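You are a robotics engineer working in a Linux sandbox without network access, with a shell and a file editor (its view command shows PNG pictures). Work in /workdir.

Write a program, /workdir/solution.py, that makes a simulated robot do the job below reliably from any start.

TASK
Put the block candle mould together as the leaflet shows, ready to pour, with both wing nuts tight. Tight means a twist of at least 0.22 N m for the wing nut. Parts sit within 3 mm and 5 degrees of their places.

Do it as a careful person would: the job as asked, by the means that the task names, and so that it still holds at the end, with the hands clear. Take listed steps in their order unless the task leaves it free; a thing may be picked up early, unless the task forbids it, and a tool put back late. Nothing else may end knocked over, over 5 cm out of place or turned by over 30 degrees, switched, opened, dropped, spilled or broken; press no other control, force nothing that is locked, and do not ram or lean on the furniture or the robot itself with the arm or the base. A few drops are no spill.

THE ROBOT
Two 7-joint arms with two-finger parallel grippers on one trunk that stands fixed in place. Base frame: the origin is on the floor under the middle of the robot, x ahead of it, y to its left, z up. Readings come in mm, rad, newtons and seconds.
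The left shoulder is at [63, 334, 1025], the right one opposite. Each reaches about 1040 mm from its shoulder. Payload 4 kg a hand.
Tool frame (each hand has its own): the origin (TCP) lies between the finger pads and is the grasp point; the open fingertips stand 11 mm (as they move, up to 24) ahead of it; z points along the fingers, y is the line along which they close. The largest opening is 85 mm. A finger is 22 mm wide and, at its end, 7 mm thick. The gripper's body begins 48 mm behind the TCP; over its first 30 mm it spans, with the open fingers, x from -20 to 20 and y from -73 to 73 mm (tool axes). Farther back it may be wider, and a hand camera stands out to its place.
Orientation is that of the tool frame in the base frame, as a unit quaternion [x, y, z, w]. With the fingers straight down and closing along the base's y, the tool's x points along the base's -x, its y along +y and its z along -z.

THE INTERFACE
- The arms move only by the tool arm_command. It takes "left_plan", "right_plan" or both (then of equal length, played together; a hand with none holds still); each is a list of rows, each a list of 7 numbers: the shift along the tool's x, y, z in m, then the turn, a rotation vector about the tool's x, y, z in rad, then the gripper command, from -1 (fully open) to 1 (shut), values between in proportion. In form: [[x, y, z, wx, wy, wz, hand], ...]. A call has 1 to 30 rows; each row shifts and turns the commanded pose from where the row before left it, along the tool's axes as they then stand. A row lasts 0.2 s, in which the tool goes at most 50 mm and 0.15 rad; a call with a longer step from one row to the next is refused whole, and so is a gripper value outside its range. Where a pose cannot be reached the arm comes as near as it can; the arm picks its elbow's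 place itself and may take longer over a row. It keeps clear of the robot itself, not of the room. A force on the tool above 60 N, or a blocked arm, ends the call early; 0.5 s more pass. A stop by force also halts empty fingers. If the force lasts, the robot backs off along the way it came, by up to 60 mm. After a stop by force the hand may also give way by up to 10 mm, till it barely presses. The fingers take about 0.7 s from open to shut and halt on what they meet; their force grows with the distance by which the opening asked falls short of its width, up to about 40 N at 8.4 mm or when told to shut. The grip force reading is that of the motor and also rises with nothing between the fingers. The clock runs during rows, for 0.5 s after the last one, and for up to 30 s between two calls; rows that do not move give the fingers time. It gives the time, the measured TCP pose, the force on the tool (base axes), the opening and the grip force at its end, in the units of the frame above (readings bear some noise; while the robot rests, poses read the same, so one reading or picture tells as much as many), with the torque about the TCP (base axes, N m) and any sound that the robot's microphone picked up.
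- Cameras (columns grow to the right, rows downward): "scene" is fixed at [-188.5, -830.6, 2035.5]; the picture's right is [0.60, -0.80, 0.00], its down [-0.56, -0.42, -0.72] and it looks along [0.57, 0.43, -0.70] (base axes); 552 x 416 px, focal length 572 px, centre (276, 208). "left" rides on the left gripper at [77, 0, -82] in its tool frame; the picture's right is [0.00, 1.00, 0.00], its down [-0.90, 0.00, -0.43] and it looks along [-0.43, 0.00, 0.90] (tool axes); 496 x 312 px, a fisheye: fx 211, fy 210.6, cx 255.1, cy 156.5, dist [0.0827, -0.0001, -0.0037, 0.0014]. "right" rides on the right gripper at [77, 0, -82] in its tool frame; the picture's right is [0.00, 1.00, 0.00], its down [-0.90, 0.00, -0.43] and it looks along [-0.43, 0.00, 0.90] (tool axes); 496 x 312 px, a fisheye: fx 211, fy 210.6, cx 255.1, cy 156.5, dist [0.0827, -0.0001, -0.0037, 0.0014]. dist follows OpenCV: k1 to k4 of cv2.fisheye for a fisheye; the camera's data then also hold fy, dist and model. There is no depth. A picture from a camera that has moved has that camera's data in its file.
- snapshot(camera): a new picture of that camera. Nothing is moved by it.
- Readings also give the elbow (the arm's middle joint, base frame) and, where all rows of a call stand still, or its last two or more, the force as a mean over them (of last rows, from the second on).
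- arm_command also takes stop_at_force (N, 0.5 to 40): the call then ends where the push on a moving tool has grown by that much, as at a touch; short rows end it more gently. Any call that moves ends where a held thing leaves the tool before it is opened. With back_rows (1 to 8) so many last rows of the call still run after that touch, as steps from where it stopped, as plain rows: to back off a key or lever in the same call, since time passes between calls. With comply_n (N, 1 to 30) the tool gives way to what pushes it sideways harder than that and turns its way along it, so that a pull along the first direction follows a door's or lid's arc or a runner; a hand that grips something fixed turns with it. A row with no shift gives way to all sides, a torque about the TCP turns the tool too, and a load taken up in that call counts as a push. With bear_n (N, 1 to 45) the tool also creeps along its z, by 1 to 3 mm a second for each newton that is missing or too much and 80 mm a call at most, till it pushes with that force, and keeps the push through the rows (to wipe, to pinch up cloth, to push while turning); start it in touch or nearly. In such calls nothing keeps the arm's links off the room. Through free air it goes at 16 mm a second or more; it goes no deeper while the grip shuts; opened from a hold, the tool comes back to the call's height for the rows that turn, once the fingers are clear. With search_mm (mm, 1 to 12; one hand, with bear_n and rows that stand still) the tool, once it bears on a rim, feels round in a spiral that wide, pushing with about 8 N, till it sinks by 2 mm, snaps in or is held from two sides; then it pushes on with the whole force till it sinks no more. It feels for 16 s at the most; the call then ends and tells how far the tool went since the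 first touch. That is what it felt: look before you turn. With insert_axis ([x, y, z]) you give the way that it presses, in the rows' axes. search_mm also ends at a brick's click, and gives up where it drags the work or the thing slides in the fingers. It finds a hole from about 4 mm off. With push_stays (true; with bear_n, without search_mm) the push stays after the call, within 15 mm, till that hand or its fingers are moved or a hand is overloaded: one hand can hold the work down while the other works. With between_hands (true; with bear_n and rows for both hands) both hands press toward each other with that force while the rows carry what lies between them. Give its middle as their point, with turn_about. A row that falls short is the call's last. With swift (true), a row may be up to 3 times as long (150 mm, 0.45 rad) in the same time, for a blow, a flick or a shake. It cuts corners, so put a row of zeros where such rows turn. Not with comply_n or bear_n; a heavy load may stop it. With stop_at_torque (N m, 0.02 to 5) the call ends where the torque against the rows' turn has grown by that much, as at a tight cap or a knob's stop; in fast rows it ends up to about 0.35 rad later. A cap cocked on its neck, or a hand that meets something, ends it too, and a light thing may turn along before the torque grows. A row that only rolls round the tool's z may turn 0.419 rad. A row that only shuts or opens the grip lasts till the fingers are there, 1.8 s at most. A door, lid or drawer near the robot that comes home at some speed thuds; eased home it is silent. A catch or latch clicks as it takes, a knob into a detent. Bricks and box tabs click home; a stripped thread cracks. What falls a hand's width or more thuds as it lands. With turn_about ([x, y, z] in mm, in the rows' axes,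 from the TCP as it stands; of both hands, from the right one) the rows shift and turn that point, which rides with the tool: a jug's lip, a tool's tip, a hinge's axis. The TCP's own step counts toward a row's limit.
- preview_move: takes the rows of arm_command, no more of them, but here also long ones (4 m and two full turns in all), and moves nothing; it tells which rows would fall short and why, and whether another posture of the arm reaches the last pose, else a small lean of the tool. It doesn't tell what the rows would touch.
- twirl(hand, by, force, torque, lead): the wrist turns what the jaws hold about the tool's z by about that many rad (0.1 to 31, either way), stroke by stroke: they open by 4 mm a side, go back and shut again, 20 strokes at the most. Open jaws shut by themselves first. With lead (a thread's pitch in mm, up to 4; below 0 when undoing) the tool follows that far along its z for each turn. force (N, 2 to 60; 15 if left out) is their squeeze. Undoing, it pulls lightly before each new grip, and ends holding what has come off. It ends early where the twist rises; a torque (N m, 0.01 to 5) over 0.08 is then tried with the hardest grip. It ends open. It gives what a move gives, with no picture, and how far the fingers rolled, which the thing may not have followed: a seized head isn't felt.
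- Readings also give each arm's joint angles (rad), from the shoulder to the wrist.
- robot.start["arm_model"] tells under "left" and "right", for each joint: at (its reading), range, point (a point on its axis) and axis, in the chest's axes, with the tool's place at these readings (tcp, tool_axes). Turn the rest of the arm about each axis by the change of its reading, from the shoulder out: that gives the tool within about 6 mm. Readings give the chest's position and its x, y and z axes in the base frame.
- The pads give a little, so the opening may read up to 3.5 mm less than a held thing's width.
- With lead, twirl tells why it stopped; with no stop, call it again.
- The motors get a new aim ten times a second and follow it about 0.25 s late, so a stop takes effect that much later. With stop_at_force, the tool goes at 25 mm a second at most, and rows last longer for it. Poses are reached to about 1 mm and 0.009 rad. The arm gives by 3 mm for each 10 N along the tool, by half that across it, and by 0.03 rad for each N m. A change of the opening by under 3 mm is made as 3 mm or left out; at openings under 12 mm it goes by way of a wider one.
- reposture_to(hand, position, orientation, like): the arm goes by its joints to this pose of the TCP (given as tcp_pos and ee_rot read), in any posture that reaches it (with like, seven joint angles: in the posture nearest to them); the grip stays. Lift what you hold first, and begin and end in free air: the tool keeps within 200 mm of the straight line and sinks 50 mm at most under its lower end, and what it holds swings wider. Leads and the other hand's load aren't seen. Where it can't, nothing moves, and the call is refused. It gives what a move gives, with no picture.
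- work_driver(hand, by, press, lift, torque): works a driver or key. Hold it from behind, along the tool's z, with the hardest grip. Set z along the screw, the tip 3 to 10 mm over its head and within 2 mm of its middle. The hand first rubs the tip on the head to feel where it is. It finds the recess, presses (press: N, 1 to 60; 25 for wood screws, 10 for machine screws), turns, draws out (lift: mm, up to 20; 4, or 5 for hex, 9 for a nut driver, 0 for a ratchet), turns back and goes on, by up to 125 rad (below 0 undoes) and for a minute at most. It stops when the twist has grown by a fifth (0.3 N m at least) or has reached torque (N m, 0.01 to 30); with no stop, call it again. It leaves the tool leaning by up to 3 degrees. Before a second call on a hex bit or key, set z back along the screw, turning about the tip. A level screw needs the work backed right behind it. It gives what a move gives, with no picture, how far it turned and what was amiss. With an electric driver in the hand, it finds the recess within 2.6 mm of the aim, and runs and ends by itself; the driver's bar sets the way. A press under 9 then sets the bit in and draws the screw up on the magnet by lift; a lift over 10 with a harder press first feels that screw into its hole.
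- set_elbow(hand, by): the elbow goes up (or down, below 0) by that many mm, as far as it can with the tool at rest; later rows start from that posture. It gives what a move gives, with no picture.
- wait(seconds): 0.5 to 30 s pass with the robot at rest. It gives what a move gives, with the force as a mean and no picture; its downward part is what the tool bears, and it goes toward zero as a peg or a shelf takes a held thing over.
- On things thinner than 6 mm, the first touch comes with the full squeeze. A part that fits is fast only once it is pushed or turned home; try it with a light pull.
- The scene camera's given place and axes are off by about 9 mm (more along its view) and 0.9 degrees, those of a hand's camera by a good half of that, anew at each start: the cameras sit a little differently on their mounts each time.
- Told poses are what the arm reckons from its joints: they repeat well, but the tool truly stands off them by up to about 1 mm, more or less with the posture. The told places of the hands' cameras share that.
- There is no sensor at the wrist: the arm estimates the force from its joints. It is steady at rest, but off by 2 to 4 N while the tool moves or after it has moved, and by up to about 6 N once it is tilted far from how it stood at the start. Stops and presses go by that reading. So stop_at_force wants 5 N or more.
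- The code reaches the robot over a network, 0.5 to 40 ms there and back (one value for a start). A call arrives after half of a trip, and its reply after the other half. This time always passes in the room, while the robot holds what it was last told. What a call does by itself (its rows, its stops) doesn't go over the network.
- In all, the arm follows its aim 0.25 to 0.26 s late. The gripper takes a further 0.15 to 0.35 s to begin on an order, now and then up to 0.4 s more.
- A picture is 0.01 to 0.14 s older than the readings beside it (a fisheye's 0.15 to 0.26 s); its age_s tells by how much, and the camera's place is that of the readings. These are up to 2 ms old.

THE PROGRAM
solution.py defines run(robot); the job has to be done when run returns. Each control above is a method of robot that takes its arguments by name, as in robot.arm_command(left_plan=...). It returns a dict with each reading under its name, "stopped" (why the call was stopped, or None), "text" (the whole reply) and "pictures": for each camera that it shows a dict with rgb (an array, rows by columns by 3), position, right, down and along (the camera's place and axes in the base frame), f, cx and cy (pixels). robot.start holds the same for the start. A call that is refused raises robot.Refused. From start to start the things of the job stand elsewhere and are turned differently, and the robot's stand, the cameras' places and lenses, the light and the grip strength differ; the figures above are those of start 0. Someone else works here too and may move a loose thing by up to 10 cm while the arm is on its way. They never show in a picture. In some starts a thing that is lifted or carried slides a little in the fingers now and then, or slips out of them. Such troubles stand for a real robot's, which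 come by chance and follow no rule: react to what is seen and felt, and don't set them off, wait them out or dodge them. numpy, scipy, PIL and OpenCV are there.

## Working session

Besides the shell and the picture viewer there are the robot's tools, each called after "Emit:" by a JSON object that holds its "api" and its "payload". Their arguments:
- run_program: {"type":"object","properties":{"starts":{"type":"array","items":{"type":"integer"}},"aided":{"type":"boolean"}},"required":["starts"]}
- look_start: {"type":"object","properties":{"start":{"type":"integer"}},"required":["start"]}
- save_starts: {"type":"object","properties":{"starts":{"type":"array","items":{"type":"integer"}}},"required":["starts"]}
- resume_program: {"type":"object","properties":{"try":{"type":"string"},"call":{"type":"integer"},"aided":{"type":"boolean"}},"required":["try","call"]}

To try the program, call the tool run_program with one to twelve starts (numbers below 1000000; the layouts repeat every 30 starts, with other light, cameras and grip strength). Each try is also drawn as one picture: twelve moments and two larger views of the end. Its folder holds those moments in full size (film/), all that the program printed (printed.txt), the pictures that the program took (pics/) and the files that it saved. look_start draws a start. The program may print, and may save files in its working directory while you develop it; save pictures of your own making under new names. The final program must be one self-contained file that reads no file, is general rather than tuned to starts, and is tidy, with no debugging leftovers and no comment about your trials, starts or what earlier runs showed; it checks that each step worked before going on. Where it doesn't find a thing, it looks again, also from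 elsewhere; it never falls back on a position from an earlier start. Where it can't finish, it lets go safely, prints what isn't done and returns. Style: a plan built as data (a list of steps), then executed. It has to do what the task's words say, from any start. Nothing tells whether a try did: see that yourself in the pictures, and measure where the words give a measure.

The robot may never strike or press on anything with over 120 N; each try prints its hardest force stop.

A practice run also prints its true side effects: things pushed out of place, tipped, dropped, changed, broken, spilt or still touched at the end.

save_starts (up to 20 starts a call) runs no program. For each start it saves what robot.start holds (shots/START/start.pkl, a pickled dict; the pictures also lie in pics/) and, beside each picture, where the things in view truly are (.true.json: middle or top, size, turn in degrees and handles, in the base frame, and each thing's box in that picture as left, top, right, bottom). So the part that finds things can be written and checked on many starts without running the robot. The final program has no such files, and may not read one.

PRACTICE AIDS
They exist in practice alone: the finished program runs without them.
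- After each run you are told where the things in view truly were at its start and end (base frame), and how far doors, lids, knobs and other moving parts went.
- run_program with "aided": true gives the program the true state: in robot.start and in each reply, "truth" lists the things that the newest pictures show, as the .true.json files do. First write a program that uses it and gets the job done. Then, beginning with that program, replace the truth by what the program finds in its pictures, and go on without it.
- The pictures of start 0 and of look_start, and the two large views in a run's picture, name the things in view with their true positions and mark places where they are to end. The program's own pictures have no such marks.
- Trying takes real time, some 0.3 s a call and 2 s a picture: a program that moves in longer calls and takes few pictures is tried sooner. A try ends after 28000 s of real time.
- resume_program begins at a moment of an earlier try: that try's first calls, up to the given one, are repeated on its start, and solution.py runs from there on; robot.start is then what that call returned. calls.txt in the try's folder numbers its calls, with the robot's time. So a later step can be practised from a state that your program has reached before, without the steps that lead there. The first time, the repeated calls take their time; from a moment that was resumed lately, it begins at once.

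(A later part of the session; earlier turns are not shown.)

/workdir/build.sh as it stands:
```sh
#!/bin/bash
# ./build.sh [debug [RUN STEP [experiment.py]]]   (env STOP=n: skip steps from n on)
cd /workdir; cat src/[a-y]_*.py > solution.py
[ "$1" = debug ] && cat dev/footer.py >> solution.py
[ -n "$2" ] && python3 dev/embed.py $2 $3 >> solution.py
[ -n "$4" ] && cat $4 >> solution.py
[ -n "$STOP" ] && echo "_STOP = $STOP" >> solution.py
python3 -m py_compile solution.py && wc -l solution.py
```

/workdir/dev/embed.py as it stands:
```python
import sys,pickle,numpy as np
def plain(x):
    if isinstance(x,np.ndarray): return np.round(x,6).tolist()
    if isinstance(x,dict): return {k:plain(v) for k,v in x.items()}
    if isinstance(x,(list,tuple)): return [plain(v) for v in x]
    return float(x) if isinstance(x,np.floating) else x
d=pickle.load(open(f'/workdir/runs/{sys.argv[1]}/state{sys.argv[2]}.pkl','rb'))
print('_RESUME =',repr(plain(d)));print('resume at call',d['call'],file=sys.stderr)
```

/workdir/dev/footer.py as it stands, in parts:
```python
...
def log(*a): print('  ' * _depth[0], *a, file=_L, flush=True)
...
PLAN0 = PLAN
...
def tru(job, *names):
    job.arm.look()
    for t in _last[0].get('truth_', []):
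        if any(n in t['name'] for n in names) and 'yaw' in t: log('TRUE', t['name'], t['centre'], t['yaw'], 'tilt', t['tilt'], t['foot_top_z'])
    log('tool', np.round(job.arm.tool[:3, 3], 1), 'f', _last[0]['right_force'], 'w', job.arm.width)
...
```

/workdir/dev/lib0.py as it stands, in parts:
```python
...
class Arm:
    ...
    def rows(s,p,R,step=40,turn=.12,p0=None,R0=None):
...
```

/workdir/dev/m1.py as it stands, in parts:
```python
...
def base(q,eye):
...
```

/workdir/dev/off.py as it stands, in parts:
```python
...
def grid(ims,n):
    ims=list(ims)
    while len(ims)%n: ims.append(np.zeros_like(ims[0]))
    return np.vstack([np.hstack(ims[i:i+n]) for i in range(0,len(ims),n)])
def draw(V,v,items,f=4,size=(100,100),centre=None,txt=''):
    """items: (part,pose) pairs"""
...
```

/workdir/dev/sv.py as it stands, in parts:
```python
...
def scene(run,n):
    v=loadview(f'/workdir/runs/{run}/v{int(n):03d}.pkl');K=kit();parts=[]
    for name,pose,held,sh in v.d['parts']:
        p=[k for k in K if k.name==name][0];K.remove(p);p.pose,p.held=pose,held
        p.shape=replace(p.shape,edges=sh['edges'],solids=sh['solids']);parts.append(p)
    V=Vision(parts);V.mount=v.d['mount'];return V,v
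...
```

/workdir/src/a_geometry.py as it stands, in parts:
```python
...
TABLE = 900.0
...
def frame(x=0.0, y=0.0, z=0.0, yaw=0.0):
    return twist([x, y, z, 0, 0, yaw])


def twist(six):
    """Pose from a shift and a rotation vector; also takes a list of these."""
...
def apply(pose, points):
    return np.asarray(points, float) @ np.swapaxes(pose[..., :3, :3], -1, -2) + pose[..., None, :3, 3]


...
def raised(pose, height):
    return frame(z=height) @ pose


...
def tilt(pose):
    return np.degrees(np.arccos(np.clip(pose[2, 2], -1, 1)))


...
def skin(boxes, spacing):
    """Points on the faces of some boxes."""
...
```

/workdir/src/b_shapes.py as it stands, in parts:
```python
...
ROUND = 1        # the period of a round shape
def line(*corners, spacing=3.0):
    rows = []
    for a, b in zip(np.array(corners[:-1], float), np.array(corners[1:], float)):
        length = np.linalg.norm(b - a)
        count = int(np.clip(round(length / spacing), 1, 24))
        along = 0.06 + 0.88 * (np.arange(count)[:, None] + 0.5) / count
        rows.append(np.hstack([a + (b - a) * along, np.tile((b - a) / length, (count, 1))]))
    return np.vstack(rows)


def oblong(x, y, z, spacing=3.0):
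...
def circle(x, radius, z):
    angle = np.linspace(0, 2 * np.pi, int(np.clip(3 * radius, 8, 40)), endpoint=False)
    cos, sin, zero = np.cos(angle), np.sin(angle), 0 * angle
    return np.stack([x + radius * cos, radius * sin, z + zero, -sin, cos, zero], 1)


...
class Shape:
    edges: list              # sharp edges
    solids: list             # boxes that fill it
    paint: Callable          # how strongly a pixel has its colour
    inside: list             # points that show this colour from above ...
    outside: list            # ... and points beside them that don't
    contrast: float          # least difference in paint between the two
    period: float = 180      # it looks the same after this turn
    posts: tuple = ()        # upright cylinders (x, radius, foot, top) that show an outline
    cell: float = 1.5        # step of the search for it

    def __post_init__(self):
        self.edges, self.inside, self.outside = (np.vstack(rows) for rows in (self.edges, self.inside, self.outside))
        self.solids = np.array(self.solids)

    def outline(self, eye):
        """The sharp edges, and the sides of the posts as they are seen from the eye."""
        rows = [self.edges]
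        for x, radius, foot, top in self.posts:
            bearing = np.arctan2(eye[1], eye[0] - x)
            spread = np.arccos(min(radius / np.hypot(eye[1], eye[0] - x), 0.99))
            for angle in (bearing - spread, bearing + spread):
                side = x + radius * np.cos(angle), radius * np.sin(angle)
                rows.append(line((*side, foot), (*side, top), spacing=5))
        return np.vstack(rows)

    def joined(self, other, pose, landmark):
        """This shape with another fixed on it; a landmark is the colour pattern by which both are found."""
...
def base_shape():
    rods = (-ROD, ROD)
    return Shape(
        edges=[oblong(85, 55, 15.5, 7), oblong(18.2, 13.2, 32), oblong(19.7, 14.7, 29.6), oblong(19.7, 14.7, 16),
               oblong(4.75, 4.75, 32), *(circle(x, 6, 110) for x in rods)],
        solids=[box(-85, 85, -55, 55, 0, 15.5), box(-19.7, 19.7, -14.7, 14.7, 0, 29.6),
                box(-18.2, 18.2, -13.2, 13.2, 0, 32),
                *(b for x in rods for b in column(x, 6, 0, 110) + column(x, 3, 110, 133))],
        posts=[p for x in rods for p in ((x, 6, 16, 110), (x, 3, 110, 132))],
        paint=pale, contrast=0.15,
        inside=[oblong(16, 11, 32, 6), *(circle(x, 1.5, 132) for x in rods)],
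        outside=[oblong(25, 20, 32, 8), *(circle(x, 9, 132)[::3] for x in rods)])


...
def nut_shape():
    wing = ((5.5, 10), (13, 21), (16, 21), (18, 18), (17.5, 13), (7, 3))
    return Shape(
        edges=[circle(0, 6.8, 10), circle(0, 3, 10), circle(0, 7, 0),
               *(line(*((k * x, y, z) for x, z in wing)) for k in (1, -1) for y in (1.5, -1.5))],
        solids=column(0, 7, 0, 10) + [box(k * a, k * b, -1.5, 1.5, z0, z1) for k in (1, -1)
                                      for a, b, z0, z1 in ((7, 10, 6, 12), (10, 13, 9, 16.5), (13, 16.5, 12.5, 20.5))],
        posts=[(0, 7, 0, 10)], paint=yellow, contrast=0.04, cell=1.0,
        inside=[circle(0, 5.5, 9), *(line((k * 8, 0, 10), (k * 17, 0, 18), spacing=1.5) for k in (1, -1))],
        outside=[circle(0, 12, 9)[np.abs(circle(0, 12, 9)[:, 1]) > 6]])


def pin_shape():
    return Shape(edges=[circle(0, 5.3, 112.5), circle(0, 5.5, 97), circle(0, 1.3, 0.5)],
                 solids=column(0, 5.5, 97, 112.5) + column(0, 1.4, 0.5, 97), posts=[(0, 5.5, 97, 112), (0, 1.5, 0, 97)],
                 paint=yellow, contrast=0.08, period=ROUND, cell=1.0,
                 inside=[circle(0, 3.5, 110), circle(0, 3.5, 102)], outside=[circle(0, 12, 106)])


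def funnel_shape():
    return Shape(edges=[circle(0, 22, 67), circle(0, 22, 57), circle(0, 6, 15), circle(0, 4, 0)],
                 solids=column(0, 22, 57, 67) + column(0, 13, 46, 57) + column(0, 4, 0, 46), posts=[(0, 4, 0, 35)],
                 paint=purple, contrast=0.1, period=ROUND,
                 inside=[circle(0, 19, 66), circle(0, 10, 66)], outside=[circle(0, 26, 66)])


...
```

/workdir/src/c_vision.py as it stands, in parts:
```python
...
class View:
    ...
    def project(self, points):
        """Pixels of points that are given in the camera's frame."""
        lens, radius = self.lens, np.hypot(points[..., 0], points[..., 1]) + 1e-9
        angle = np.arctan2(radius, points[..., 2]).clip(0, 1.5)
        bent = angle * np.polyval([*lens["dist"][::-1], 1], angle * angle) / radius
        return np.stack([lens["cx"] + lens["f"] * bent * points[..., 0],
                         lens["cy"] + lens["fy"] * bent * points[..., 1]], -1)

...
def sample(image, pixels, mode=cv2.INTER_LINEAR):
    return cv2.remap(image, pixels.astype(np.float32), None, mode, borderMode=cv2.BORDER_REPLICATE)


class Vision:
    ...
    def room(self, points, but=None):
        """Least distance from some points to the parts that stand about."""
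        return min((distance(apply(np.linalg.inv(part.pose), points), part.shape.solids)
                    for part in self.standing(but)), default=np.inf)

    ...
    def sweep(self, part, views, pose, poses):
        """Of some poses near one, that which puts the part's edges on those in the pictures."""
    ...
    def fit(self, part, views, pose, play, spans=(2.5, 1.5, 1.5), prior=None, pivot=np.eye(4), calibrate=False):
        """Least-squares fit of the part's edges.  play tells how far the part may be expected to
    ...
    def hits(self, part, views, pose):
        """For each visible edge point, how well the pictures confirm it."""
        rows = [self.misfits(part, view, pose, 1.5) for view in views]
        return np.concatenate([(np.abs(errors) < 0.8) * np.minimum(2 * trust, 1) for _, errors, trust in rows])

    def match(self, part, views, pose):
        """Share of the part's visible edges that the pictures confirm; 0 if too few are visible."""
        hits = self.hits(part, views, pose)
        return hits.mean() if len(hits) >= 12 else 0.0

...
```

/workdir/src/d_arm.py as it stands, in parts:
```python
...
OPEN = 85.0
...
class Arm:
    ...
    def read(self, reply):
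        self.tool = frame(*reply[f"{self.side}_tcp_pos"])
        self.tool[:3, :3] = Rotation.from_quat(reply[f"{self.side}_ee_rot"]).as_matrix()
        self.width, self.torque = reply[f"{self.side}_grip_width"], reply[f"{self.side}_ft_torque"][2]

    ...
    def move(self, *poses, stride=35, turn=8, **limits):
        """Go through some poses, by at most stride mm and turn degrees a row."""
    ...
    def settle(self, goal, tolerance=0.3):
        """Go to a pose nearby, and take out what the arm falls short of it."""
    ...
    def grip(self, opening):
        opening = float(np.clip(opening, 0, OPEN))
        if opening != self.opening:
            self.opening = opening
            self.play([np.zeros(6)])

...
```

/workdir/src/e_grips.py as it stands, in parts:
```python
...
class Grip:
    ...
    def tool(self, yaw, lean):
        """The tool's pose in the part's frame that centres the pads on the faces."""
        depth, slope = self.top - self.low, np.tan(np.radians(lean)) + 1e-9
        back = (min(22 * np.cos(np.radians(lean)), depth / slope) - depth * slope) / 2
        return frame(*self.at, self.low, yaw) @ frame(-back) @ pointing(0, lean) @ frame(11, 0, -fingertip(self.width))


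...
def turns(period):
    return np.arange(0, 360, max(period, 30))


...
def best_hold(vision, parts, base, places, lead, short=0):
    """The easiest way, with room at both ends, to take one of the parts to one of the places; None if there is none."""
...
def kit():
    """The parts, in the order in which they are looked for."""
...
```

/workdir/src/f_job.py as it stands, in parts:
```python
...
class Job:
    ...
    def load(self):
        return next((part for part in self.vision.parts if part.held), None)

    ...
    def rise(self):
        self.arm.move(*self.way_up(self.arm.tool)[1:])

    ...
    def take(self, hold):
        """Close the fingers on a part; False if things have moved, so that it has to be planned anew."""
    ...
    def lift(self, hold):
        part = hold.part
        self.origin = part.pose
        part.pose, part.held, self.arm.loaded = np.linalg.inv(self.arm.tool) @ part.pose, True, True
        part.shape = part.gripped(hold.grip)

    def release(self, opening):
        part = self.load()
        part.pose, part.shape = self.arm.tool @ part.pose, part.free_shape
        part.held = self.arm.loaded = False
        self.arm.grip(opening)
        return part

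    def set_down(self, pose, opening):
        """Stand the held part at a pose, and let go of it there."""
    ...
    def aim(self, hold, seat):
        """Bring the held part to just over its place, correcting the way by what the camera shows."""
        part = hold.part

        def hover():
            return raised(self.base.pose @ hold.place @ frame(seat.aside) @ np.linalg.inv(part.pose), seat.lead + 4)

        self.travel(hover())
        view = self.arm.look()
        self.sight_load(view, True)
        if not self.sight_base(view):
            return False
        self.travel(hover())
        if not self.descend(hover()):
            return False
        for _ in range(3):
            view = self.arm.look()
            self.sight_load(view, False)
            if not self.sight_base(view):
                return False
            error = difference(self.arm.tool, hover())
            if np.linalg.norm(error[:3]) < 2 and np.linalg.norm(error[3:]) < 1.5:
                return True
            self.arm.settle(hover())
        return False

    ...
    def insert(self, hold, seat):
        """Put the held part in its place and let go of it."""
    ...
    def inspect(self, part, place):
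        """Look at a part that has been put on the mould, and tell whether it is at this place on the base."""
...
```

```bash
cd /workdir && grep -h 'TRY\|REPLY\|REFUSED\|^ *TRUE\|!!\|Error' runs/027*/log.txt | sed 's/  */ /g' | cut -c1-420
```

```text
 TRY (0, 0) 0 8 2 gap [-0.22 0.17 7.87]
 REPLY stopped in row 3 (right hand): it sank and bears again, or is held from two sides; the commanded pose is now the measured one ["right joints allow a turn about the tool's z of: [4.887, -1.745]", 'the right tool went since the first touch: [0.4, 1.7, -7.3]', 'stopped in row 3 (right hand): it sank and bears again, or is held from two sides; the commanded pose is now the measured one'] gap [0.38 2.17 0.57] dt 3.
 TRUE mould base [612.0, -222.0, 967.0] -79.0 tilt 0 [900.0, 1033.0]
 TRUE mould bridge [612.0, -222.0, 1015.0] -79.0 tilt 0 [1010.0, 1020.0]
 TRY (0.9, 0) 0 8 2 gap [ 0.39 0.55 23.74]
 REPLY stopped in row 3 (right hand): it sank and bears again, or is held from two sides; the commanded pose is now the measured one ["right joints allow a turn about the tool's z of: [4.887, -1.745]", 'the right tool went since the first touch: [0.9, 1.3, -16.1]', 'stopped in row 3 (right hand): it sank and bears again, or is held from two sides; the commanded pose is now the measured one'] gap [1.19 2.15 7.94] dt 3
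 TRUE mould base [612.0, -222.0, 967.0] -79.0 tilt 0 [900.0, 1033.0]
 TRUE mould bridge [613.0, -223.0, 1022.0] -79.0 tilt 0 [1017.0, 1027.0]
 TRY (0, -0.9) 0 8 2 gap [0.52 0.65 7.8 ]
 REPLY stopped in row 3 (right hand): it sank and bears again, or is held from two sides; the commanded pose is now the measured one ["right joints allow a turn about the tool's z of: [4.887, -1.92]", 'the right tool went since the first touch: [1.3, -0.2, -7.2]', 'stopped in row 3 (right hand): it sank and bears again, or is held from two sides; the commanded pose is now the measured one'] gap [ 1.72 0.35 -0.1 ] dt 
 TRUE mould base [612.0, -222.0, 967.0] -79.0 tilt 0 [900.0, 1033.0]
 TRUE mould bridge [612.0, -223.0, 1015.0] -79.0 tilt 0 [1010.0, 1020.0]
 TRY (-0.7, 0.7) 0.5 8 2 gap [-0.13 -0.02 0.73]
 REPLY None ["right joints allow a turn about the tool's z of: [5.061, -1.745]", 'the right tool went since the first touch: [0.6, 0.3, -0.3]'] gap [0.37 0.08 0.43] dt 16.899999999999977
 TRUE mould base [612.0, -222.0, 967.0] -79.0 tilt 0 [900.0, 1033.0]
 TRUE mould bridge [613.0, -222.0, 1015.0] -79.0 tilt 0 [1010.0, 1020.0]
 TRY (0, 0.9) -0.6 12 3 gap [0.01 0.01 8.36]
 REPLY stopped in row 3 (right hand): it sank and bears again, or is held from two sides; the commanded pose is now the measured one ["right joints allow a turn about the tool's z of: [4.887, -1.92]", 'the right tool went since the first touch: [-0.8, 1.3, -7.3]', 'stopped in row 3 (right hand): it sank and bears again, or is held from two sides; the commanded pose is now the measured one'] gap [-0.69 1.41 1.06] dt 5
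 TRUE mould base [612.0, -222.0, 967.0] -79.0 tilt 0 [900.0, 1033.0]
 TRUE mould bridge [612.0, -222.0, 1015.0] -80.0 tilt 0 [1010.0, 1020.0]
 TRY (-0.9, 0) 0 6 2 gap [-0.02 -0.31 5.33]
 REPLY stopped in row 3 (right hand): it sank and bears again, or is held from two sides; the commanded pose is now the measured one ["right joints allow a turn about the tool's z of: [4.887, -1.745]", 'the right tool went since the first touch: [1.2, 0.7, -3.7]', 'stopped in row 3 (right hand): it sank and bears again, or is held from two sides; the commanded pose is now the measured one'] gap [1.28 0.29 1.33] dt 6.
 TRUE mould base [612.0, -222.0, 967.0] -79.0 tilt 0 [900.0, 1033.0]
 TRUE mould bridge [613.0, -223.0, 1015.0] -79.0 tilt 1 [1010.0, 1020.0]
 TRY (0.6, 0.6) 0.8 8 3 gap [-0.2 0.73 7.2 ]
 REPLY stopped in row 3 (right hand): it sank and bears again, or is held from two sides; the commanded pose is now the measured one ["right joints allow a turn about the tool's z of: [5.061, -1.745]", 'the right tool went since the first touch: [-0.4, 1.8, -7.3]', 'stopped in row 3 (right hand): it sank and bears again, or is held from two sides; the commanded pose is now the measured one'] gap [-0.8 2.43 -0.1 ] dt 
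 TRUE mould base [612.0, -222.0, 967.0] -79.0 tilt 0 [900.0, 1033.0]
 TRUE mould bridge [612.0, -222.0, 1015.0] -78.0 tilt 0 [1010.0, 1020.0]
```

```bash
cd /workdir
cat > dev/x4.py <<'EOF'
def _try(job, k, offs, keep=True):
    arm = job.arm; name, seat = PLAN0[k][2:]; parts = [p for p in job.vision.parts if p.name == name]
    free = [place for place in seat.places if not any(np.allclose(place, taken) for taken in job.filled)]
    places = [place @ frame(yaw=turn) for place in free for turn in turns(seat.period)]
    hold = best_hold(job.vision, parts, job.base.pose, places, seat.lead, seat.short)
    job.take(hold); job.lift(hold)
    for off in offs:
        job.aim(hold, seat)
        goal = job.base.pose @ hold.place @ np.linalg.inv(hold.part.pose); start = frame(*off) @ goal
        arm.settle(raised(start, seat.lead + 3)); arm.move(raised(start, seat.short - 1.5), stride=2, stop_at_force=6)
        log('TRY', name, off, 'gap', (arm.tool - goal)[:3, 3])
        for _ in range(2):
            if (arm.tool - goal)[2, 3] < seat.short + 3: break
            t = _last[0]['clock']
            d = arm.robot.arm_command(right_plan=[[0] * 6 + [float(1 - 2 * arm.opening / OPEN)]] * 3, bear_n=8, search_mm=4, insert_axis=(-arm.tool[2, :3]).tolist())
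            arm.read(d); log('REPLY', (d['stopped'] or '')[31:75], [l[41:] for l in d['text'].split('\n') if 'first touch' in l], 'gap', (arm.tool - goal)[:3, 3], 'dt%.0f' % (d['clock'] - t))
        tru(job, name.split()[0])
        if off is offs[-1] and keep: break
        arm.move(raised(goal, seat.lead + 8), stride=4); job.rise()
    if not keep: job.set_down(job.origin, hold.grip.width + 12); return
    job.release(hold.grip.width + hold.grip.slack); job.rise()
    if seat.finish: seat.finish(job, hold)
    job.inspect(hold.part, hold.place)
    job.filled.append(min(free, key=lambda place: np.abs(place - hold.place).sum()))
    job.base.shape = job.base.shape.joined(hold.part.shape, hold.place, seat.landmark); job.vision.parts.remove(hold.part)
def _EXP(job):
    O = [(2.5, 0), (0, -2.5), (-2, 2)]
    _try(job, 3, O); _try(job, 4, O); _try(job, 5, O); _try(job, 6, O); _try(job, 8, [(0, 0)]); _try(job, 9, O, False); _try(job, 11, O); _try(job, 12, [(3, 0), (0, -3), (-3, 3)])
EOF
sed -i 's/self.sight_load(view, True)/self.sight_load(view, np.ptp(part.shape.solids[..., 2]) < 30)/' src/f_job.py; ./build.sh debug 025_start1 3 dev/x4.py
```

```text
1450 solution.pyresume at call 85
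```

Emit:
{"api": "resume_program", "payload": {"try": "025_start1", "call": 85, "aided": true}}

```text
start 1: the program ran to its end; ended at 1083 s after 556 calls; force stops 0; side effects: none; picture: runs/028_start1/film.png
truly, at the start (base frame, mm): mould base middle [612.0, -222.0, 967.0], turned -79.0 degrees; mould seal middle [637.0, -79.0, 906.0], turned -93.0 degrees; mould half middle [665.0, 23.0, 945.0], turned -100.0 degrees; mould half middle [672.0, 144.0, 945.0], turned 91.0 degrees; wide clamp band middle [536.0, -67.0, 907.0], turned -98.0 degrees; narrow clamp band middle [573.0, 58.0, 907.0], turned -89.0 degrees; mould bridge middle [582.0, -466.0, 921.0], turned -111.0 degrees; wick pin middle [730.0, -470.0, 968.0], turned -111.0 degrees; filling funnel middle [698.0, -554.0, 963.0], turned -111.0 degrees; wing nut middle [659.0, -447.0, 918.0], turned -119.0 degrees; wing nut middle [627.0, -532.0, 918.0], turned -103.0 degrees; leaflet middle [820.0, 89.0, 1033.0], turned -87.0 degrees; fittings rack middle [647.0, -491.0, 922.0], turned -111.0 degrees
truly, at the end (base frame, mm): mould base middle [612.0, -222.0, 967.0], turned -79.0 degrees; mould seal middle [612.0, -223.0, 922.0], turned -79.0 degrees; mould half middle [615.0, -236.0, 965.0], turned -80.0 degrees; mould half middle [672.0, 144.0, 945.0], turned 91.0 degrees; wide clamp band middle [612.0, -223.0, 955.0], turned -80.0 degrees; narrow clamp band middle [612.0, -223.0, 989.0], turned -79.0 degrees; mould bridge middle [612.0, -223.0, 1015.0], turned -79.0 degrees; wick pin middle [612.0, -223.0, 980.0], turned -84.0 degrees; filling funnel middle [911.0, -280.0, 914.0], turned -117.0 degrees; wing nut middle [659.0, -447.0, 918.0], turned -119.0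 degrees; wing nut middle [623.0, -279.0, 1037.0], turned 6.0 degrees; top black chest drawer middle [649.0, -190.0, 765.0], slid to 0.0 (shut 0.0, open 353.0); fittings rack middle [647.0, -491.0, 922.0], turned -111.0 degrees; leaflet middle [820.0, 89.0, 1033.0], turned -87.0 degrees
truly, parts that move: top black chest drawer slides from 0 (shut) to 353 (open) mm: 0 at the start, 0 to 0 on the way, 0 at the end; second black chest drawer slides from 0 (shut) to 353 (open) mm: 0 at the start, 0 to 0 on the way, 0 at the end
```

```bash
cd /workdir && grep -h 'TRY\|REPLY\|REFUSED\|^ *TRUE\|!!\|Error' runs/028*/log.txt | grep -v '945.0\] .* \[900' | sed 's/  */ /g; s/\.0//g; s/mould//; s/clamp band//' | cut -c1-150
```

```text
 TRY half (2.5, 0) gap [1.54 08 0.13]
 TRUE  half [615, -236, 965] -79 tilt 1 [920, 1010]
 TRY half (0, -2.5) gap [ 0.6 -1.79 5.23]
 REPLY [': [1.3, -2, -0.9]'] gap [ 1.6 -4.29 -17] dt18
 TRUE  half [615, -239, 965] -78 tilt 3 [920, 1011]
 TRY half (-2, 2) gap [-2.19 1.48 0.92]
 TRUE  half [614, -235, 965] -79 tilt 1 [920, 1011]
 TRY half (2.5, 0) gap [ 2.74 0.54 -1.48]
 TRUE  half [614, -236, 965] -79 tilt 0 [920, 1010]
 TRY half (0, -2.5) gap [ 0.2 -2.39 -1.56]
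 TRUE  half [614, -236, 965] -79 tilt 0 [920, 1010]
 TRY half (-2, 2) gap [-2.38 2.41 -1.97]
 TRUE  half [614, -236, 965] -79 tilt 0 [920, 1010]
 TRY wide band (2.5, 0) gap [ 3.12 -0.54 35.82]
 REPLY it sank and bears again, or is held from two [': [-1.4, -4.7, -33.9]'] gap [ 1.82 -5.24 1.92] dt9
 TRUE wide  [613, -227, 955] -80 tilt 0 [948, 962]
 TRY wide band (0, -2.5) gap [ 0.2 -2.44 6.7 ]
 REPLY it sank and bears again, or is held from two [': [-1.6, -1.6, -0.6]'] gap [-1.3 -3.74 6.1 ] dt7
 REPLY [': [1.9, 3.1, -0.2]'] gap [ 0.9 -0.64 5.7 ] dt17
 TRUE wide  [613, -222, 955] -79 tilt 1 [948, 963]
 TRY wide band (-2, 2) gap [-1.51 24 362]
 REPLY it sank and bears again, or is held from two [': [0.9, -3.4, -34.4]'] gap [-0.21 -1.26 0.92] dt10
 TRUE wide  [612, -223, 955] -79 tilt 0 [948, 962]
 TRY narrow band (2.5, 0) gap [ 2.71 0.46 29.24]
 REPLY [': [-1, -0.6, 0.2]'] gap [ 1.71 -0.34 29.24] dt17
 REPLY [': [2.7, 1.5, -0.4]'] gap [ 4.41 16 28.94] dt17
 TRUE narrow  [617, -221, 1017] -79 tilt 0 [1009, 1024]
 TRY narrow band (0, -2.5) gap [ 0.41 -1.96 1.26]
 TRUE narrow  [613, -224, 989] -79 tilt 0 [982, 996]
 TRY narrow band (-2, 2) gap [-1.22 1.41 289]
 REPLY it sank and bears again, or is held from two [': [-0.4, -0.1, -26.5]'] gap [-1.42 1.51 1.19] dt4
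 TRUE narrow  [611, -221, 989] -79 tilt 1 [981, 996]
 TRY bridge (0, 0) gap [08 0.26 7.97]
 REPLY it sank and bears again, or is held from two [': [1.3, 0.7, -7.3]'] gap [1.38 16 0.97] dt4
 TRUE  bridge [613, -223, 1015] -79 tilt 0 [1010, 1020]
 TRY nut (2.5, 0) gap [ 2.47 -0.13 13.94]
 REPLY the held thing left the tool; the commanded [': [-2.3, -6.5, 0.2]'] gap [-03 -6.83 14.24] dt8
 REPLY [': [2, -1.2, -0.2]'] gap [ 2.17 -83 13.34] dt17
 TRUE wing nut [659, -447, 918] -119 tilt 0 [908, 929]
 TRUE wing nut [623, -279, 1037] 6 tilt 0 [1026, 1047]
 TRY nut (0, -2.5) gap [ 0.28 -2.84 7.32]
 TRUE wing nut [659, -447, 918] -119 tilt 0 [908, 929]
 TRUE wing nut [623, -279, 1037] 6 tilt 0 [1026, 1047]
 TRY nut (-2, 2) gap [-2.16 2. 7.17]
 TRUE wing nut [659, -447, 918] -119 tilt 0 [908, 929]
 TRUE wing nut [623, -279, 1037] 6 tilt 0 [1026, 1047]
 TRY pin (2.5, 0) gap [ 2.24 -0.16 97.55]
 REPLY [': [-0.6, -0.3, -2.1]'] gap [ 1.54 -0.16 95.35] dt17
 REPLY [': [-0.6, 0, -1.8]'] gap [ 0.84 -0.26 93.65] dt17
 TRUE wick pin [614, -222, 1077] -89 tilt 1 [1020, 1133]
 TRY pin (0, -2.5) gap [-05 -2.21 93.93]
 REPLY [': [-0.4, 0.8, -1.7]'] gap [-0.75 -1.41 923] dt17
 REPLY [': [-1.5, 2.5, -86.2]'] gap [-25 1.19 63] dt20
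 TRUE wick pin [613, -221, 992] -89 tilt 3 [935, 1048]
 TRY pin (-2, 2) gap [-2.18 25 90.95]
 REPLY [': [1.8, -4.8, -80.3]'] gap [-08 -2.55 10.35] dt18
 REPLY [': [-3.3, 0.8, -0.1]'] gap [-2.98 -1.65 -3.45] dt18
 TRUE wick pin [611, -222, 983] -90 tilt 1 [927, 1040]
 TRY funnel (3, 0) gap [ 2.14 -0.13 15.37]
 REPLY [': [-0.8, -0.2, -0.9]'] gap [ 14 -0.43 14.37] dt17
 REPLY it sank and bears again, or is held from two [': [-4.7, 1.5, -13.8]'] gap [-3.66 0.97 0.67] dt9
 TRUE filling funnel [613, -235, 1040] -77 tilt 2 [1005, 1074]
 TRY funnel (0, -3) gap [ 07 -3.11 15.97]
 REPLY it sank and bears again, or is held from two [': [-2.3, 3.8, -13.8]'] gap [-2.23 0.79 2.17] dt6
 TRUE filling funnel [615, -234, 1040] -77 tilt 2 [1005, 1074]
 TRY funnel (-3, 3) gap [-2.63 2.51 16.75]
 REPLY [': [-0.6, -2.2, -0.8]'] gap [-3.43 0.31 15.85] dt17
 REPLY it sank and bears again, or is held from two [': [-3, -7.4, -11]'] gap [-6.53 -6.99 55] dt8
 TRUE filling funnel [603, -240, 1043] -77 tilt 13 [1004, 1082]
```

```bash
cd /workdir
cat > dev/drops.py <<'EOF'
"""the induced drops: list of dicts(run,name,n,at,truth)"""
import sys;sys.path.insert(0,'/workdir/dev')
from sv import *
import re,os
C={'half':(14.25,0,45),'seal':(0,0,6),'wide band':(0,0,7),'narrow band':(0,0,7),'bridge':(0,0,5),'nut':(0,0,10.5),'pin':(0,0,56.5),'funnel':(0,0,33.5)}
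def drops(pat='026'):
    out=[]
    for f in sorted(glob.glob(f'/workdir/runs/{pat}_*/log.txt')):
        run=f.split('/')[-2]
        for l in open(f):
            m=re.match(r'\s*DROP (.*) from \[(.*)\] origin \[(.*)\] first (\d+)',l)
            if not m: continue
            d=dict(run=run,name=m[1],at=np.array(m[2].split(),float),n=int(m[4]));key=m[1].split()[0]
            P=[pickle.load(open(f'/workdir/runs/{run}/v{k:03d}.pkl','rb')) for k in (d['n']-2,d['n'],d['n']+1,d['n']+2)]
            T=[t for p in P[1:] for t in p['truth'] if key in t['name'] and 'yaw' in t]
            known=[apply(q[1],[C[q[0]]])[0] for q in P[1]['parts'] if q[0]==m[1] and q[1] is not None]
            known+=[o['truth']['centre'] for o in out if o['run']==run and o['name']==m[1] and o['truth']]
            T=[t for t in T if not any(np.linalg.norm(np.array(k)-t['centre'])<6 for k in known)]
            d['truth']=min(T,key=lambda t:np.hypot(*(t['centre']-d['at'])[:2])) if T else None
            out.append(d)
    return out
if not os.path.exists('/workdir/dev/drops.pkl'): pickle.dump(drops(),open('/workdir/dev/drops.pkl','wb'))
D=pickle.load(open('/workdir/dev/drops.pkl','rb'))
if __name__=='__main__':
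    ims=[]
    for d in D:
        t=d['truth']
        if t and t['tilt']>3 and d['name'].split()[0] in sys.argv[1].split(','):
            V,v=scene(d['run'],d['n']);c=v.project(apply(np.linalg.inv(v.tool@V.mount),[t['centre']]))[0]
            ims.append(draw(V,v,[],2,(124,110),c,'%s:%d t%d'%(d['run'][9:],d['n'],t['tilt'])))
    cv2.imwrite('view/a.png',grid(ims,6))
EOF
python3 dev/drops.py half,nut,pin,funnel,seal,bridge
```

```text
(no output)
```

View /workdir/view/a.png

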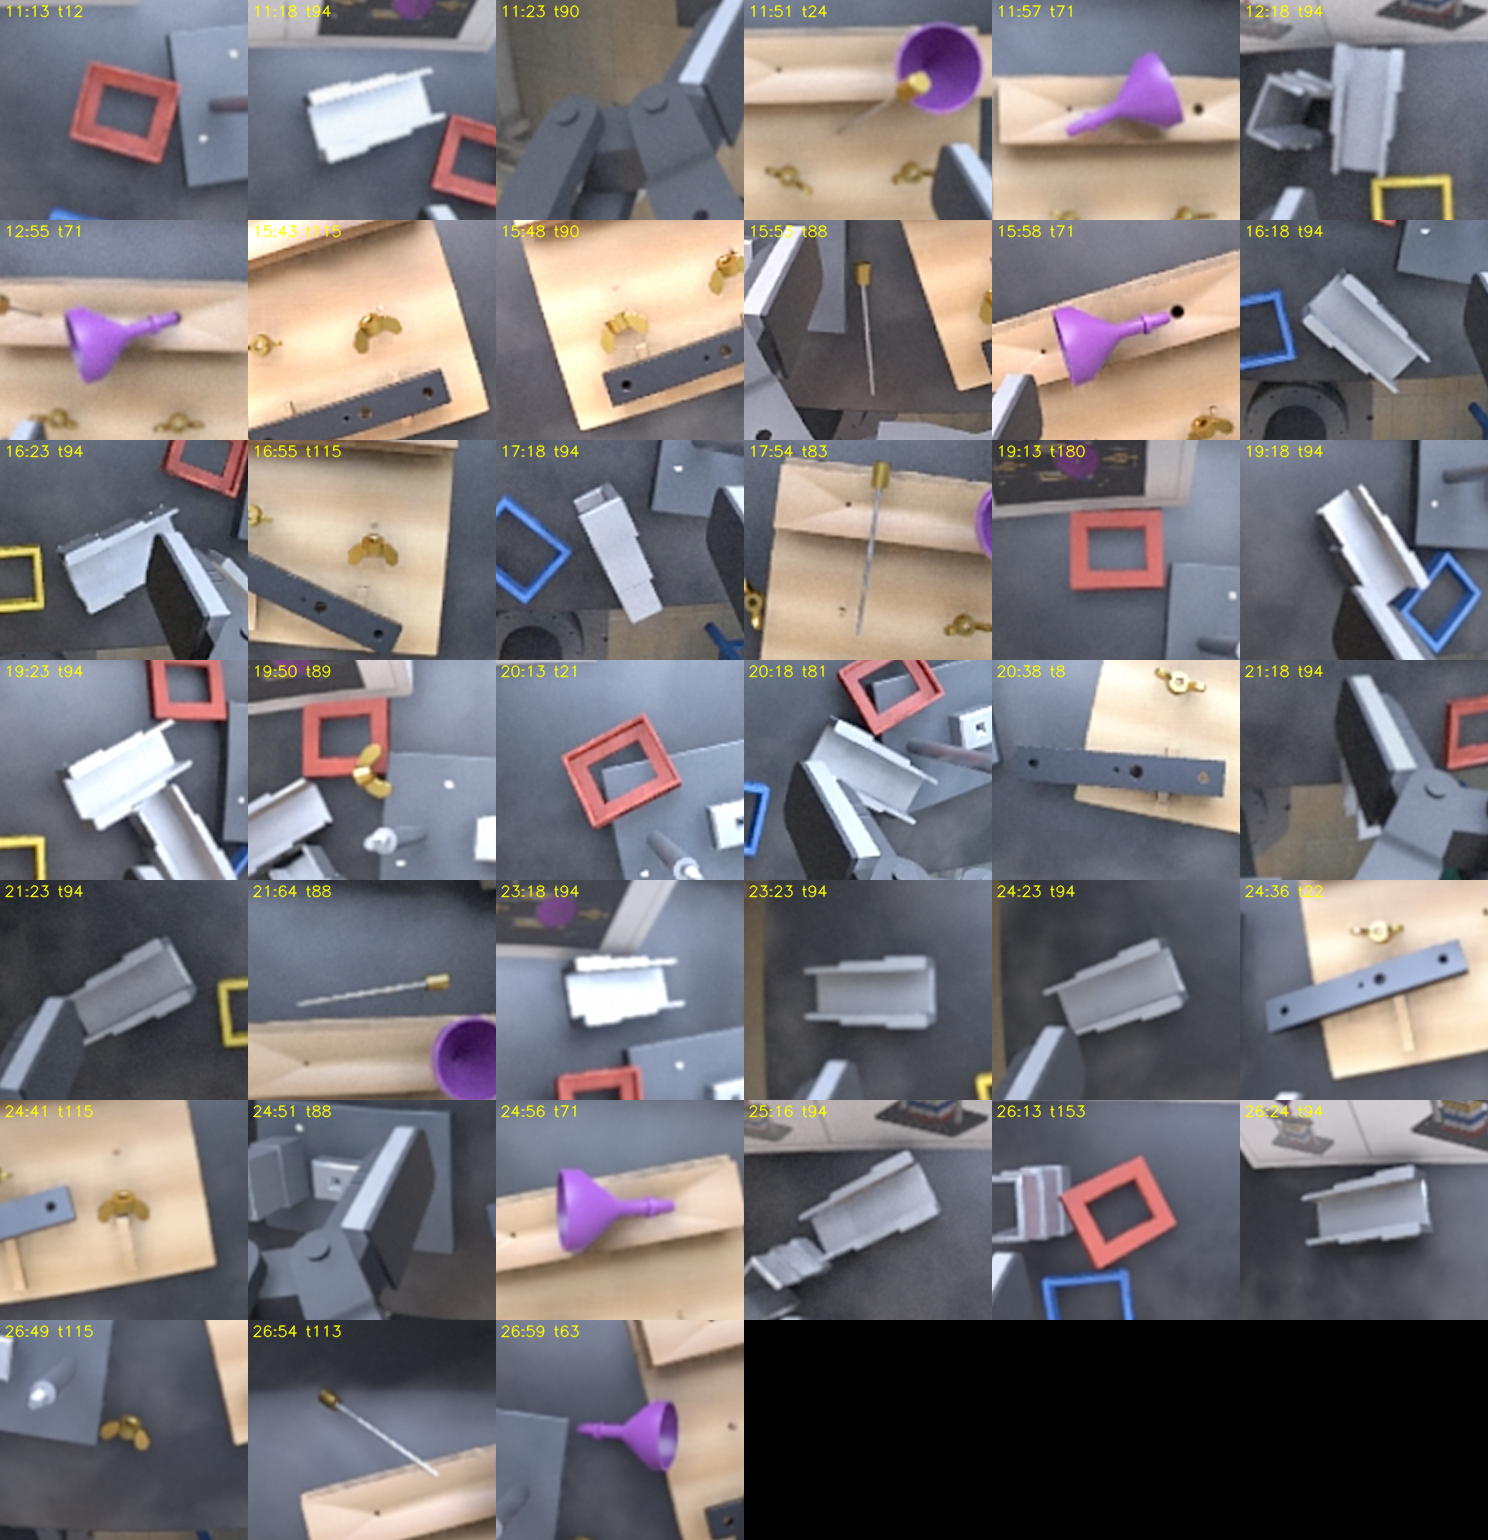

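```bash
cd /workdir && python3 - <<'EOF'
s=open('src/b_shapes.py').read()
s=s.replace("# upright cylinders (x, radius, foot, top) that show an outline","# upright cones (x, foot, its radius, top, its radius) that show an outline")
a=s.index("        for x, radius, foot, top in self.posts:");b=s.index("        return np.vstack(rows)\n\n    def joined")
s=s[:a]+'''        for x, foot, lower, top, upper in self.posts:
            touch = (lower + (upper - lower) * (eye[2] - foot) / (top - foot)) / np.hypot(eye[1], eye[0] - x)
            for sign in (1, -1) * int(abs(touch) < 1):
                angle = np.arctan2(eye[1], eye[0] - x) + sign * np.arccos(touch)
                ends = [(x + r * np.cos(angle), r * np.sin(angle), z) for z, r in ((foot, lower), (top, upper))]
                rows.append(line(*ends, spacing=4))
'''+s[b:]
s=s.replace("((x, 6, 16, 110), (x, 3, 110, 132))","((x, 16, 6, 110, 6), (x, 110, 3, 132, 3))").replace("posts=[(0, 7, 0, 10)]","posts=[(0, 0, 7, 10, 7)]")
s=s.replace("posts=[(0, 5.5, 97, 112), (0, 1.5, 0, 97)]","posts=[(0, 97, 5.5, 112, 5.5), (0, 0, 1.5, 97, 1.5)]")
s=s.replace("posts=[(0, 4, 0, 35)]","\n                 posts=[(0, 0, 4, 35, 4), (0, 35, 4, 57, 22), (0, 57, 22, 67, 22)]")
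open('src/b_shapes.py','w').write(s)
EOF
cat > dev/t16.py <<'EOF'
"""prototype of the search for fallen parts"""
import sys;sys.path.insert(0,'/workdir/dev')
from drops import *
import time
from itertools import product
def filling(solids,n,rng):
    size=solids[:,1]-solids[:,0];k=rng.choice(len(solids),n,p=size.prod(1)/size.prod(1).sum())
    return solids[k,0]+rng.random((n,3))*size[k]
def prep(V,v,part):
    paint=part.shape.paint(*v.image.transpose(2,0,1)).clip(0)
    free=np.zeros(paint.shape,np.float32);cv2.circle(free,(int(v.lens['cx']),int(v.lens['cy'])),int(1.1*v.lens['f']),1,-1)
    free[[0,-1]]=0;free[:,[0,-1]]=0
    for b in v.fingers[:10]:
        cv2.fillConvexPoly(free,cv2.convexHull(np.int32(v.project(apply(np.linalg.inv(V.mount),skin([b],20))))),0)
    free=cv2.erode(free,np.ones((5,5)))
    back=cv2.GaussianBlur(paint*free,(0,0),25)/(cv2.GaussianBlur(free,(0,0),25)+1e-3)
    L=np.tanh((paint-back)/LEVEL[part.name]-.5)*free
    g=np.sqrt(v.slopes[...,0]+v.slopes[...,2]);g=g/(g+12);g=(g-cv2.GaussianBlur(g,(0,0),5))*free
    return np.float32(L),np.float32(g)
LEVEL={'seal':.3,'wide band':.25,'narrow band':.25,'half':.15,'bridge':.2,'nut':.15,'pin':.15,'funnel':.2}
def search(V,part,views,area,true=None):
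    rng=np.random.default_rng(0);sh=part.shape
    body=filling(sh.solids[:3] if part.name=='pin' else sh.solids,60,rng);centre=(body.min(0)+body.max(0))/2;radius=np.sqrt(((body-centre)**2).sum(1).mean())
    rim=sh.outline(np.array([200.,0,50]))[:,:3];rim=rim[rng.permutation(len(rim))[:80]]
    if part.name=='pin': rim=line((0,0,0),(0,0,97))[:,:3]
    maps=[prep(V,v,part) for v in views];cams=[np.linalg.inv(v.tool@V.mount) for v in views]
    spots=np.stack(np.mgrid[area[0]:area[1]:4,area[2]:area[3]:4,TABLE+5:TABLE+130:5],-1).astype(float);spots=spots.reshape(-1,spots.shape[2],3)
    sc=sum(np.sqrt(sample(cv2.GaussianBlur(L.clip(0),(0,0),.6*radius),v.project(apply(c,spots)))) for (L,g),v,c in zip(maps,views,cams)).ravel();spots=spots.reshape(-1,3)
    seeds=[]
    for _ in range(12):
        p=spots[sc.argmax()];sc[np.linalg.norm(spots-p,axis=1)<2*radius+15]=0
        if V.room(p[None],but=part)>3: seeds.append(p)
        if len(seeds)==3: break
    def score(poses,blur):
        tot=0
        for (L,g),v,c in zip(maps,views,cams):
            px=v.project(apply(c@poses,body-centre));d=px-px.mean(1,keepdims=True);cov=np.einsum('nia,nib->nab',d,d)/len(body)
            area=np.sqrt(np.linalg.det(cov))*(np.linalg.norm((c@poses)[:,:3,3],axis=1)/v.lens['f']/radius)**2
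            tot=tot+sample(cv2.GaussianBlur(L,(0,0),blur),px).mean(1)*area*3+EW*sample(cv2.GaussianBlur(g,(0,0),blur),v.project(apply(c@poses,rim-centre))).mean(1)
        return tot
    found=[]
    for p in seeds:
        poses=twist(np.hstack([p+rng.normal(0,.2*radius,(6000,3)),Rotation.random(6000,rng).as_rotvec(degrees=True)]))
        sc=score(poses,1.5);keep=[]
        ax=poses[:,:3,2];ax2=poses[:,:3,0]
        for _ in range(16):
            k=sc.argmax();keep.append(poses[k]);dx=ax2@ax2[k]
            sc[(ax@ax[k]>.87)&((dx if sh.period==360 else abs(dx) if sh.period==180 else 1)>.8)]=-9
        poses=np.array(keep)
        for spread,blur in ((1,1.5),(.7,1.2),(.5,1),(.35,.8),(.2,.6)):
            kids=poses[:,None]@twist(np.r_[np.zeros((1,6)),rng.normal(0,spread,(199,6))*(3,3,3,8,8,8)])
            sc=score(kids.reshape(-1,4,4),blur).reshape(len(poses),-1);poses=kids[np.arange(len(poses)),sc.argmax(1)]
        found+=list(zip(sc.max(1),poses@frame(*-centre)))
    found=sorted(found,key=lambda f:-f[0])[:12];res=[]
    for s,pose in found:
        for spread in (.5,.25):
            pose=V.sweep(part,views,pose,pose@frame(*centre)@twist(np.r_[np.zeros((1,6)),rng.normal(0,spread,(399,6))*(3,3,3,8,8,8)])@frame(*-centre))
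        pose=V.fit(part,views,pose,(5,5,5,10,10,10*(sh.period!=ROUND)),pivot=frame(*centre))
        h=V.hits(part,views,pose);s2=score((pose@frame(*centre))[None],.6)[0]
        res.append((s2*max((h-1/3).sum(),0),s2,h.mean() if len(h) else 0,pose))
    return sorted(res,key=lambda r:-r[0])
EW=2
if __name__=='__main__':
    K={p.name:p for p in kit()};ims=[]
    for d in D:
        t=d['truth']
        if not t or t['centre'][2]<900 or d['name'].split()[0] not in sys.argv[1].split(',') or (t['tilt']<=3)!=('up' in sys.argv): continue
        V,v=scene(d['run'],d['n']);views=[v]+[scene(d['run'],d['n']+k)[1] for k in (1,2)]
        part=[p for p in V.parts if p.name==d['name'] and p.pose is None][-1];part.shape=K[part.name].shape
        for p in V.parts[:1]: p.shape=K[p.name].shape
        t0=time.time();x,y=t['centre'][:2];res=search(V,part,views,(x-70,x+70,y-70,y+70))
        def e(r): return np.linalg.norm(apply(r[3],[C[part.name]])[0]-t['centre']),min(abs(tilt(r[3])-t['tilt']),abs(180-tilt(r[3])-t['tilt']) if 'band' in part.name or part.name=='bridge' else 999)
        good=[i for i,r in enumerate(res) if e(r)[0]<3.5 and e(r)[1]<8]
        if not res: print(d['run'][9:],d['n'],'none');continue
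        print(d['run'][9:],d['n'],d['name'][:6],'t%d'%t['tilt'],'OK ' if good[:1]==[0] else 'BAD','e%.1f/%.0f'%e(res[0]),'s%.2f m%.2f'%res[0][1:3],'rank',good[:1],['s%.2f m%.2f'%res[i][1:3] for i in good[:1] if i],'%.0fs'%(time.time()-t0),flush=True)
        ims.append(draw(V,v,[(part,res[0][3])],2,(124,110),v.project(apply(np.linalg.inv(v.tool@V.mount),[t['centre']]))[0],'%s:%d t%d'%(d['run'][9:],d['n'],t['tilt'])))
    cv2.imwrite('view/%s.png'%sys.argv[1][:3],grid(ims,6))
EOF
export OMP_NUM_THREADS=1; (python3 dev/t16.py half > /tmp/o1 2>&1 &) ; python3 dev/t16.py nut,pin,funnel,seal,bridge,wide,narrow; sleep 5; cat /tmp/o1
```

```text
11 13 seal t12 BAD e4.3/0 s3.49 m0.87 rank [1] ['s3.55 m0.82'] 5s
11 51 pin t24 BAD e63.2/71 s1.79 m0.49 rank [] [] 3s
11 57 funnel t71 BAD e5.8/4 s1.13 m0.58 rank [1] ['s1.26 m0.55'] 4s
12 24 wide b t20 BAD e42.6/31 s0.63 m0.46 rank [] [] 4s
12 30 narrow t180 OK  e3.2/7 s3.33 m0.80 rank [0] [] 4s
12 55 funnel t71 BAD e5.0/0 s1.14 m0.64 rank [] [] 4s
15 43 nut t115 BAD e4.7/1 s2.82 m0.67 rank [] [] 4s
15 48 nut t90 OK  e2.1/2 s2.75 m0.80 rank [0] [] 4s
15 53 pin t88 OK  e3.4/0 s3.82 m0.90 rank [0] [] 3s
15 58 funnel t71 BAD e6.4/1 s1.27 m0.63 rank [1] ['s1.33 m0.60'] 4s
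16 45 narrow t158 OK  e2.4/1 s3.76 m0.89 rank [0] [] 5s
16 55 nut t115 BAD e3.1/19 s2.59 m0.63 rank [] [] 4s
17 54 pin t83 OK  e0.8/1 s2.71 m0.95 rank [0] [] 3s
19 13 seal t180 BAD e2.6/11 s3.62 m0.92 rank [] [] 5s
19 50 nut t89 BAD e5.9/16 s2.83 m0.70 rank [] [] 4s
20 13 seal t21 OK  e2.7/1 s3.29 m0.91 rank [0] [] 5s
20 38 bridge t8 BAD e23.8/1 s1.20 m0.73 rank [] [] 4s
21 64 pin t88 OK  e1.7/1 s2.75 m0.92 rank [0] [] 3s
23 28 wide b t14 OK  e2.6/2 s3.93 m0.71 rank [0] [] 5s
24 36 bridge t22 BAD e97.6/1 s1.64 m0.70 rank [] [] 4s
24 41 nut t115 BAD e4.5/14 s2.31 m0.60 rank [] [] 4s
24 51 pin t88 BAD e12.3/31 s1.50 m0.75 rank [] [] 3s
24 56 funnel t71 OK  e3.1/1 s1.19 m0.58 rank [0] [] 4s
26 13 seal t153 OK  e1.7/0 s3.75 m0.94 rank [0] [] 5s
26 49 nut t115 BAD e2.8/20 s3.36 m0.70 rank [] [] 4s
26 54 pin t113 OK  e1.5/2 s2.41 m0.93 rank [0] [] 3s
26 59 funnel t63 BAD e4.8/0 s1.53 m0.67 rank [2] ['s1.52 m0.67'] 4s
11 18 half t94 OK  e2.3/0 s3.04 m0.76 rank [0] [] 5s
12 18 half t94 BAD e3.7/2 s2.66 m0.84 rank [8] ['s1.98 m0.65'] 4s
16 18 half t94 OK  e2.1/1 s3.18 m0.89 rank [0] [] 4s
16 23 half t94 OK  e1.7/0 s3.04 m0.83 rank [0] [] 4s
17 18 half t94 OK  e1.7/2 s2.15 m0.77 rank [0] [] 5s
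19 18 half t94 BAD e8.0/2 s2.29 m0.72 rank [] [] 4s
19 23 half t94 OK  e2.9/1 s2.93 m0.83 rank [0] [] 5s
20 18 half t81 OK  e1.3/0 s2.35 m0.89 rank [0] [] 5s
21 18 half t94 BAD e4.1/12 s1.02 m0.53 rank [] [] 5s
21 23 half t94 OK  e3.0/2 s2.36 m0.85 rank [0] [] 4s
23 18 half t94 BAD e5.5/2 s2.77 m0.54 rank [] [] 5s
23 23 half t94 BAD e4.4/3 s2.49 m0.85 rank [2] ['s2.48 m0.81'] 5s
24 23 half t94 BAD e4.1/2 s2.37 m0.92 rank [] [] 4s
25 16 half t94 BAD e4.9/8 s1.86 m0.67 rank [4] ['s1.37 m0.53'] 4s
26 24 half t94 BAD e6.9/1 s1.79 m0.61 rank [3] ['s1.24 m0.52'] 4s
```

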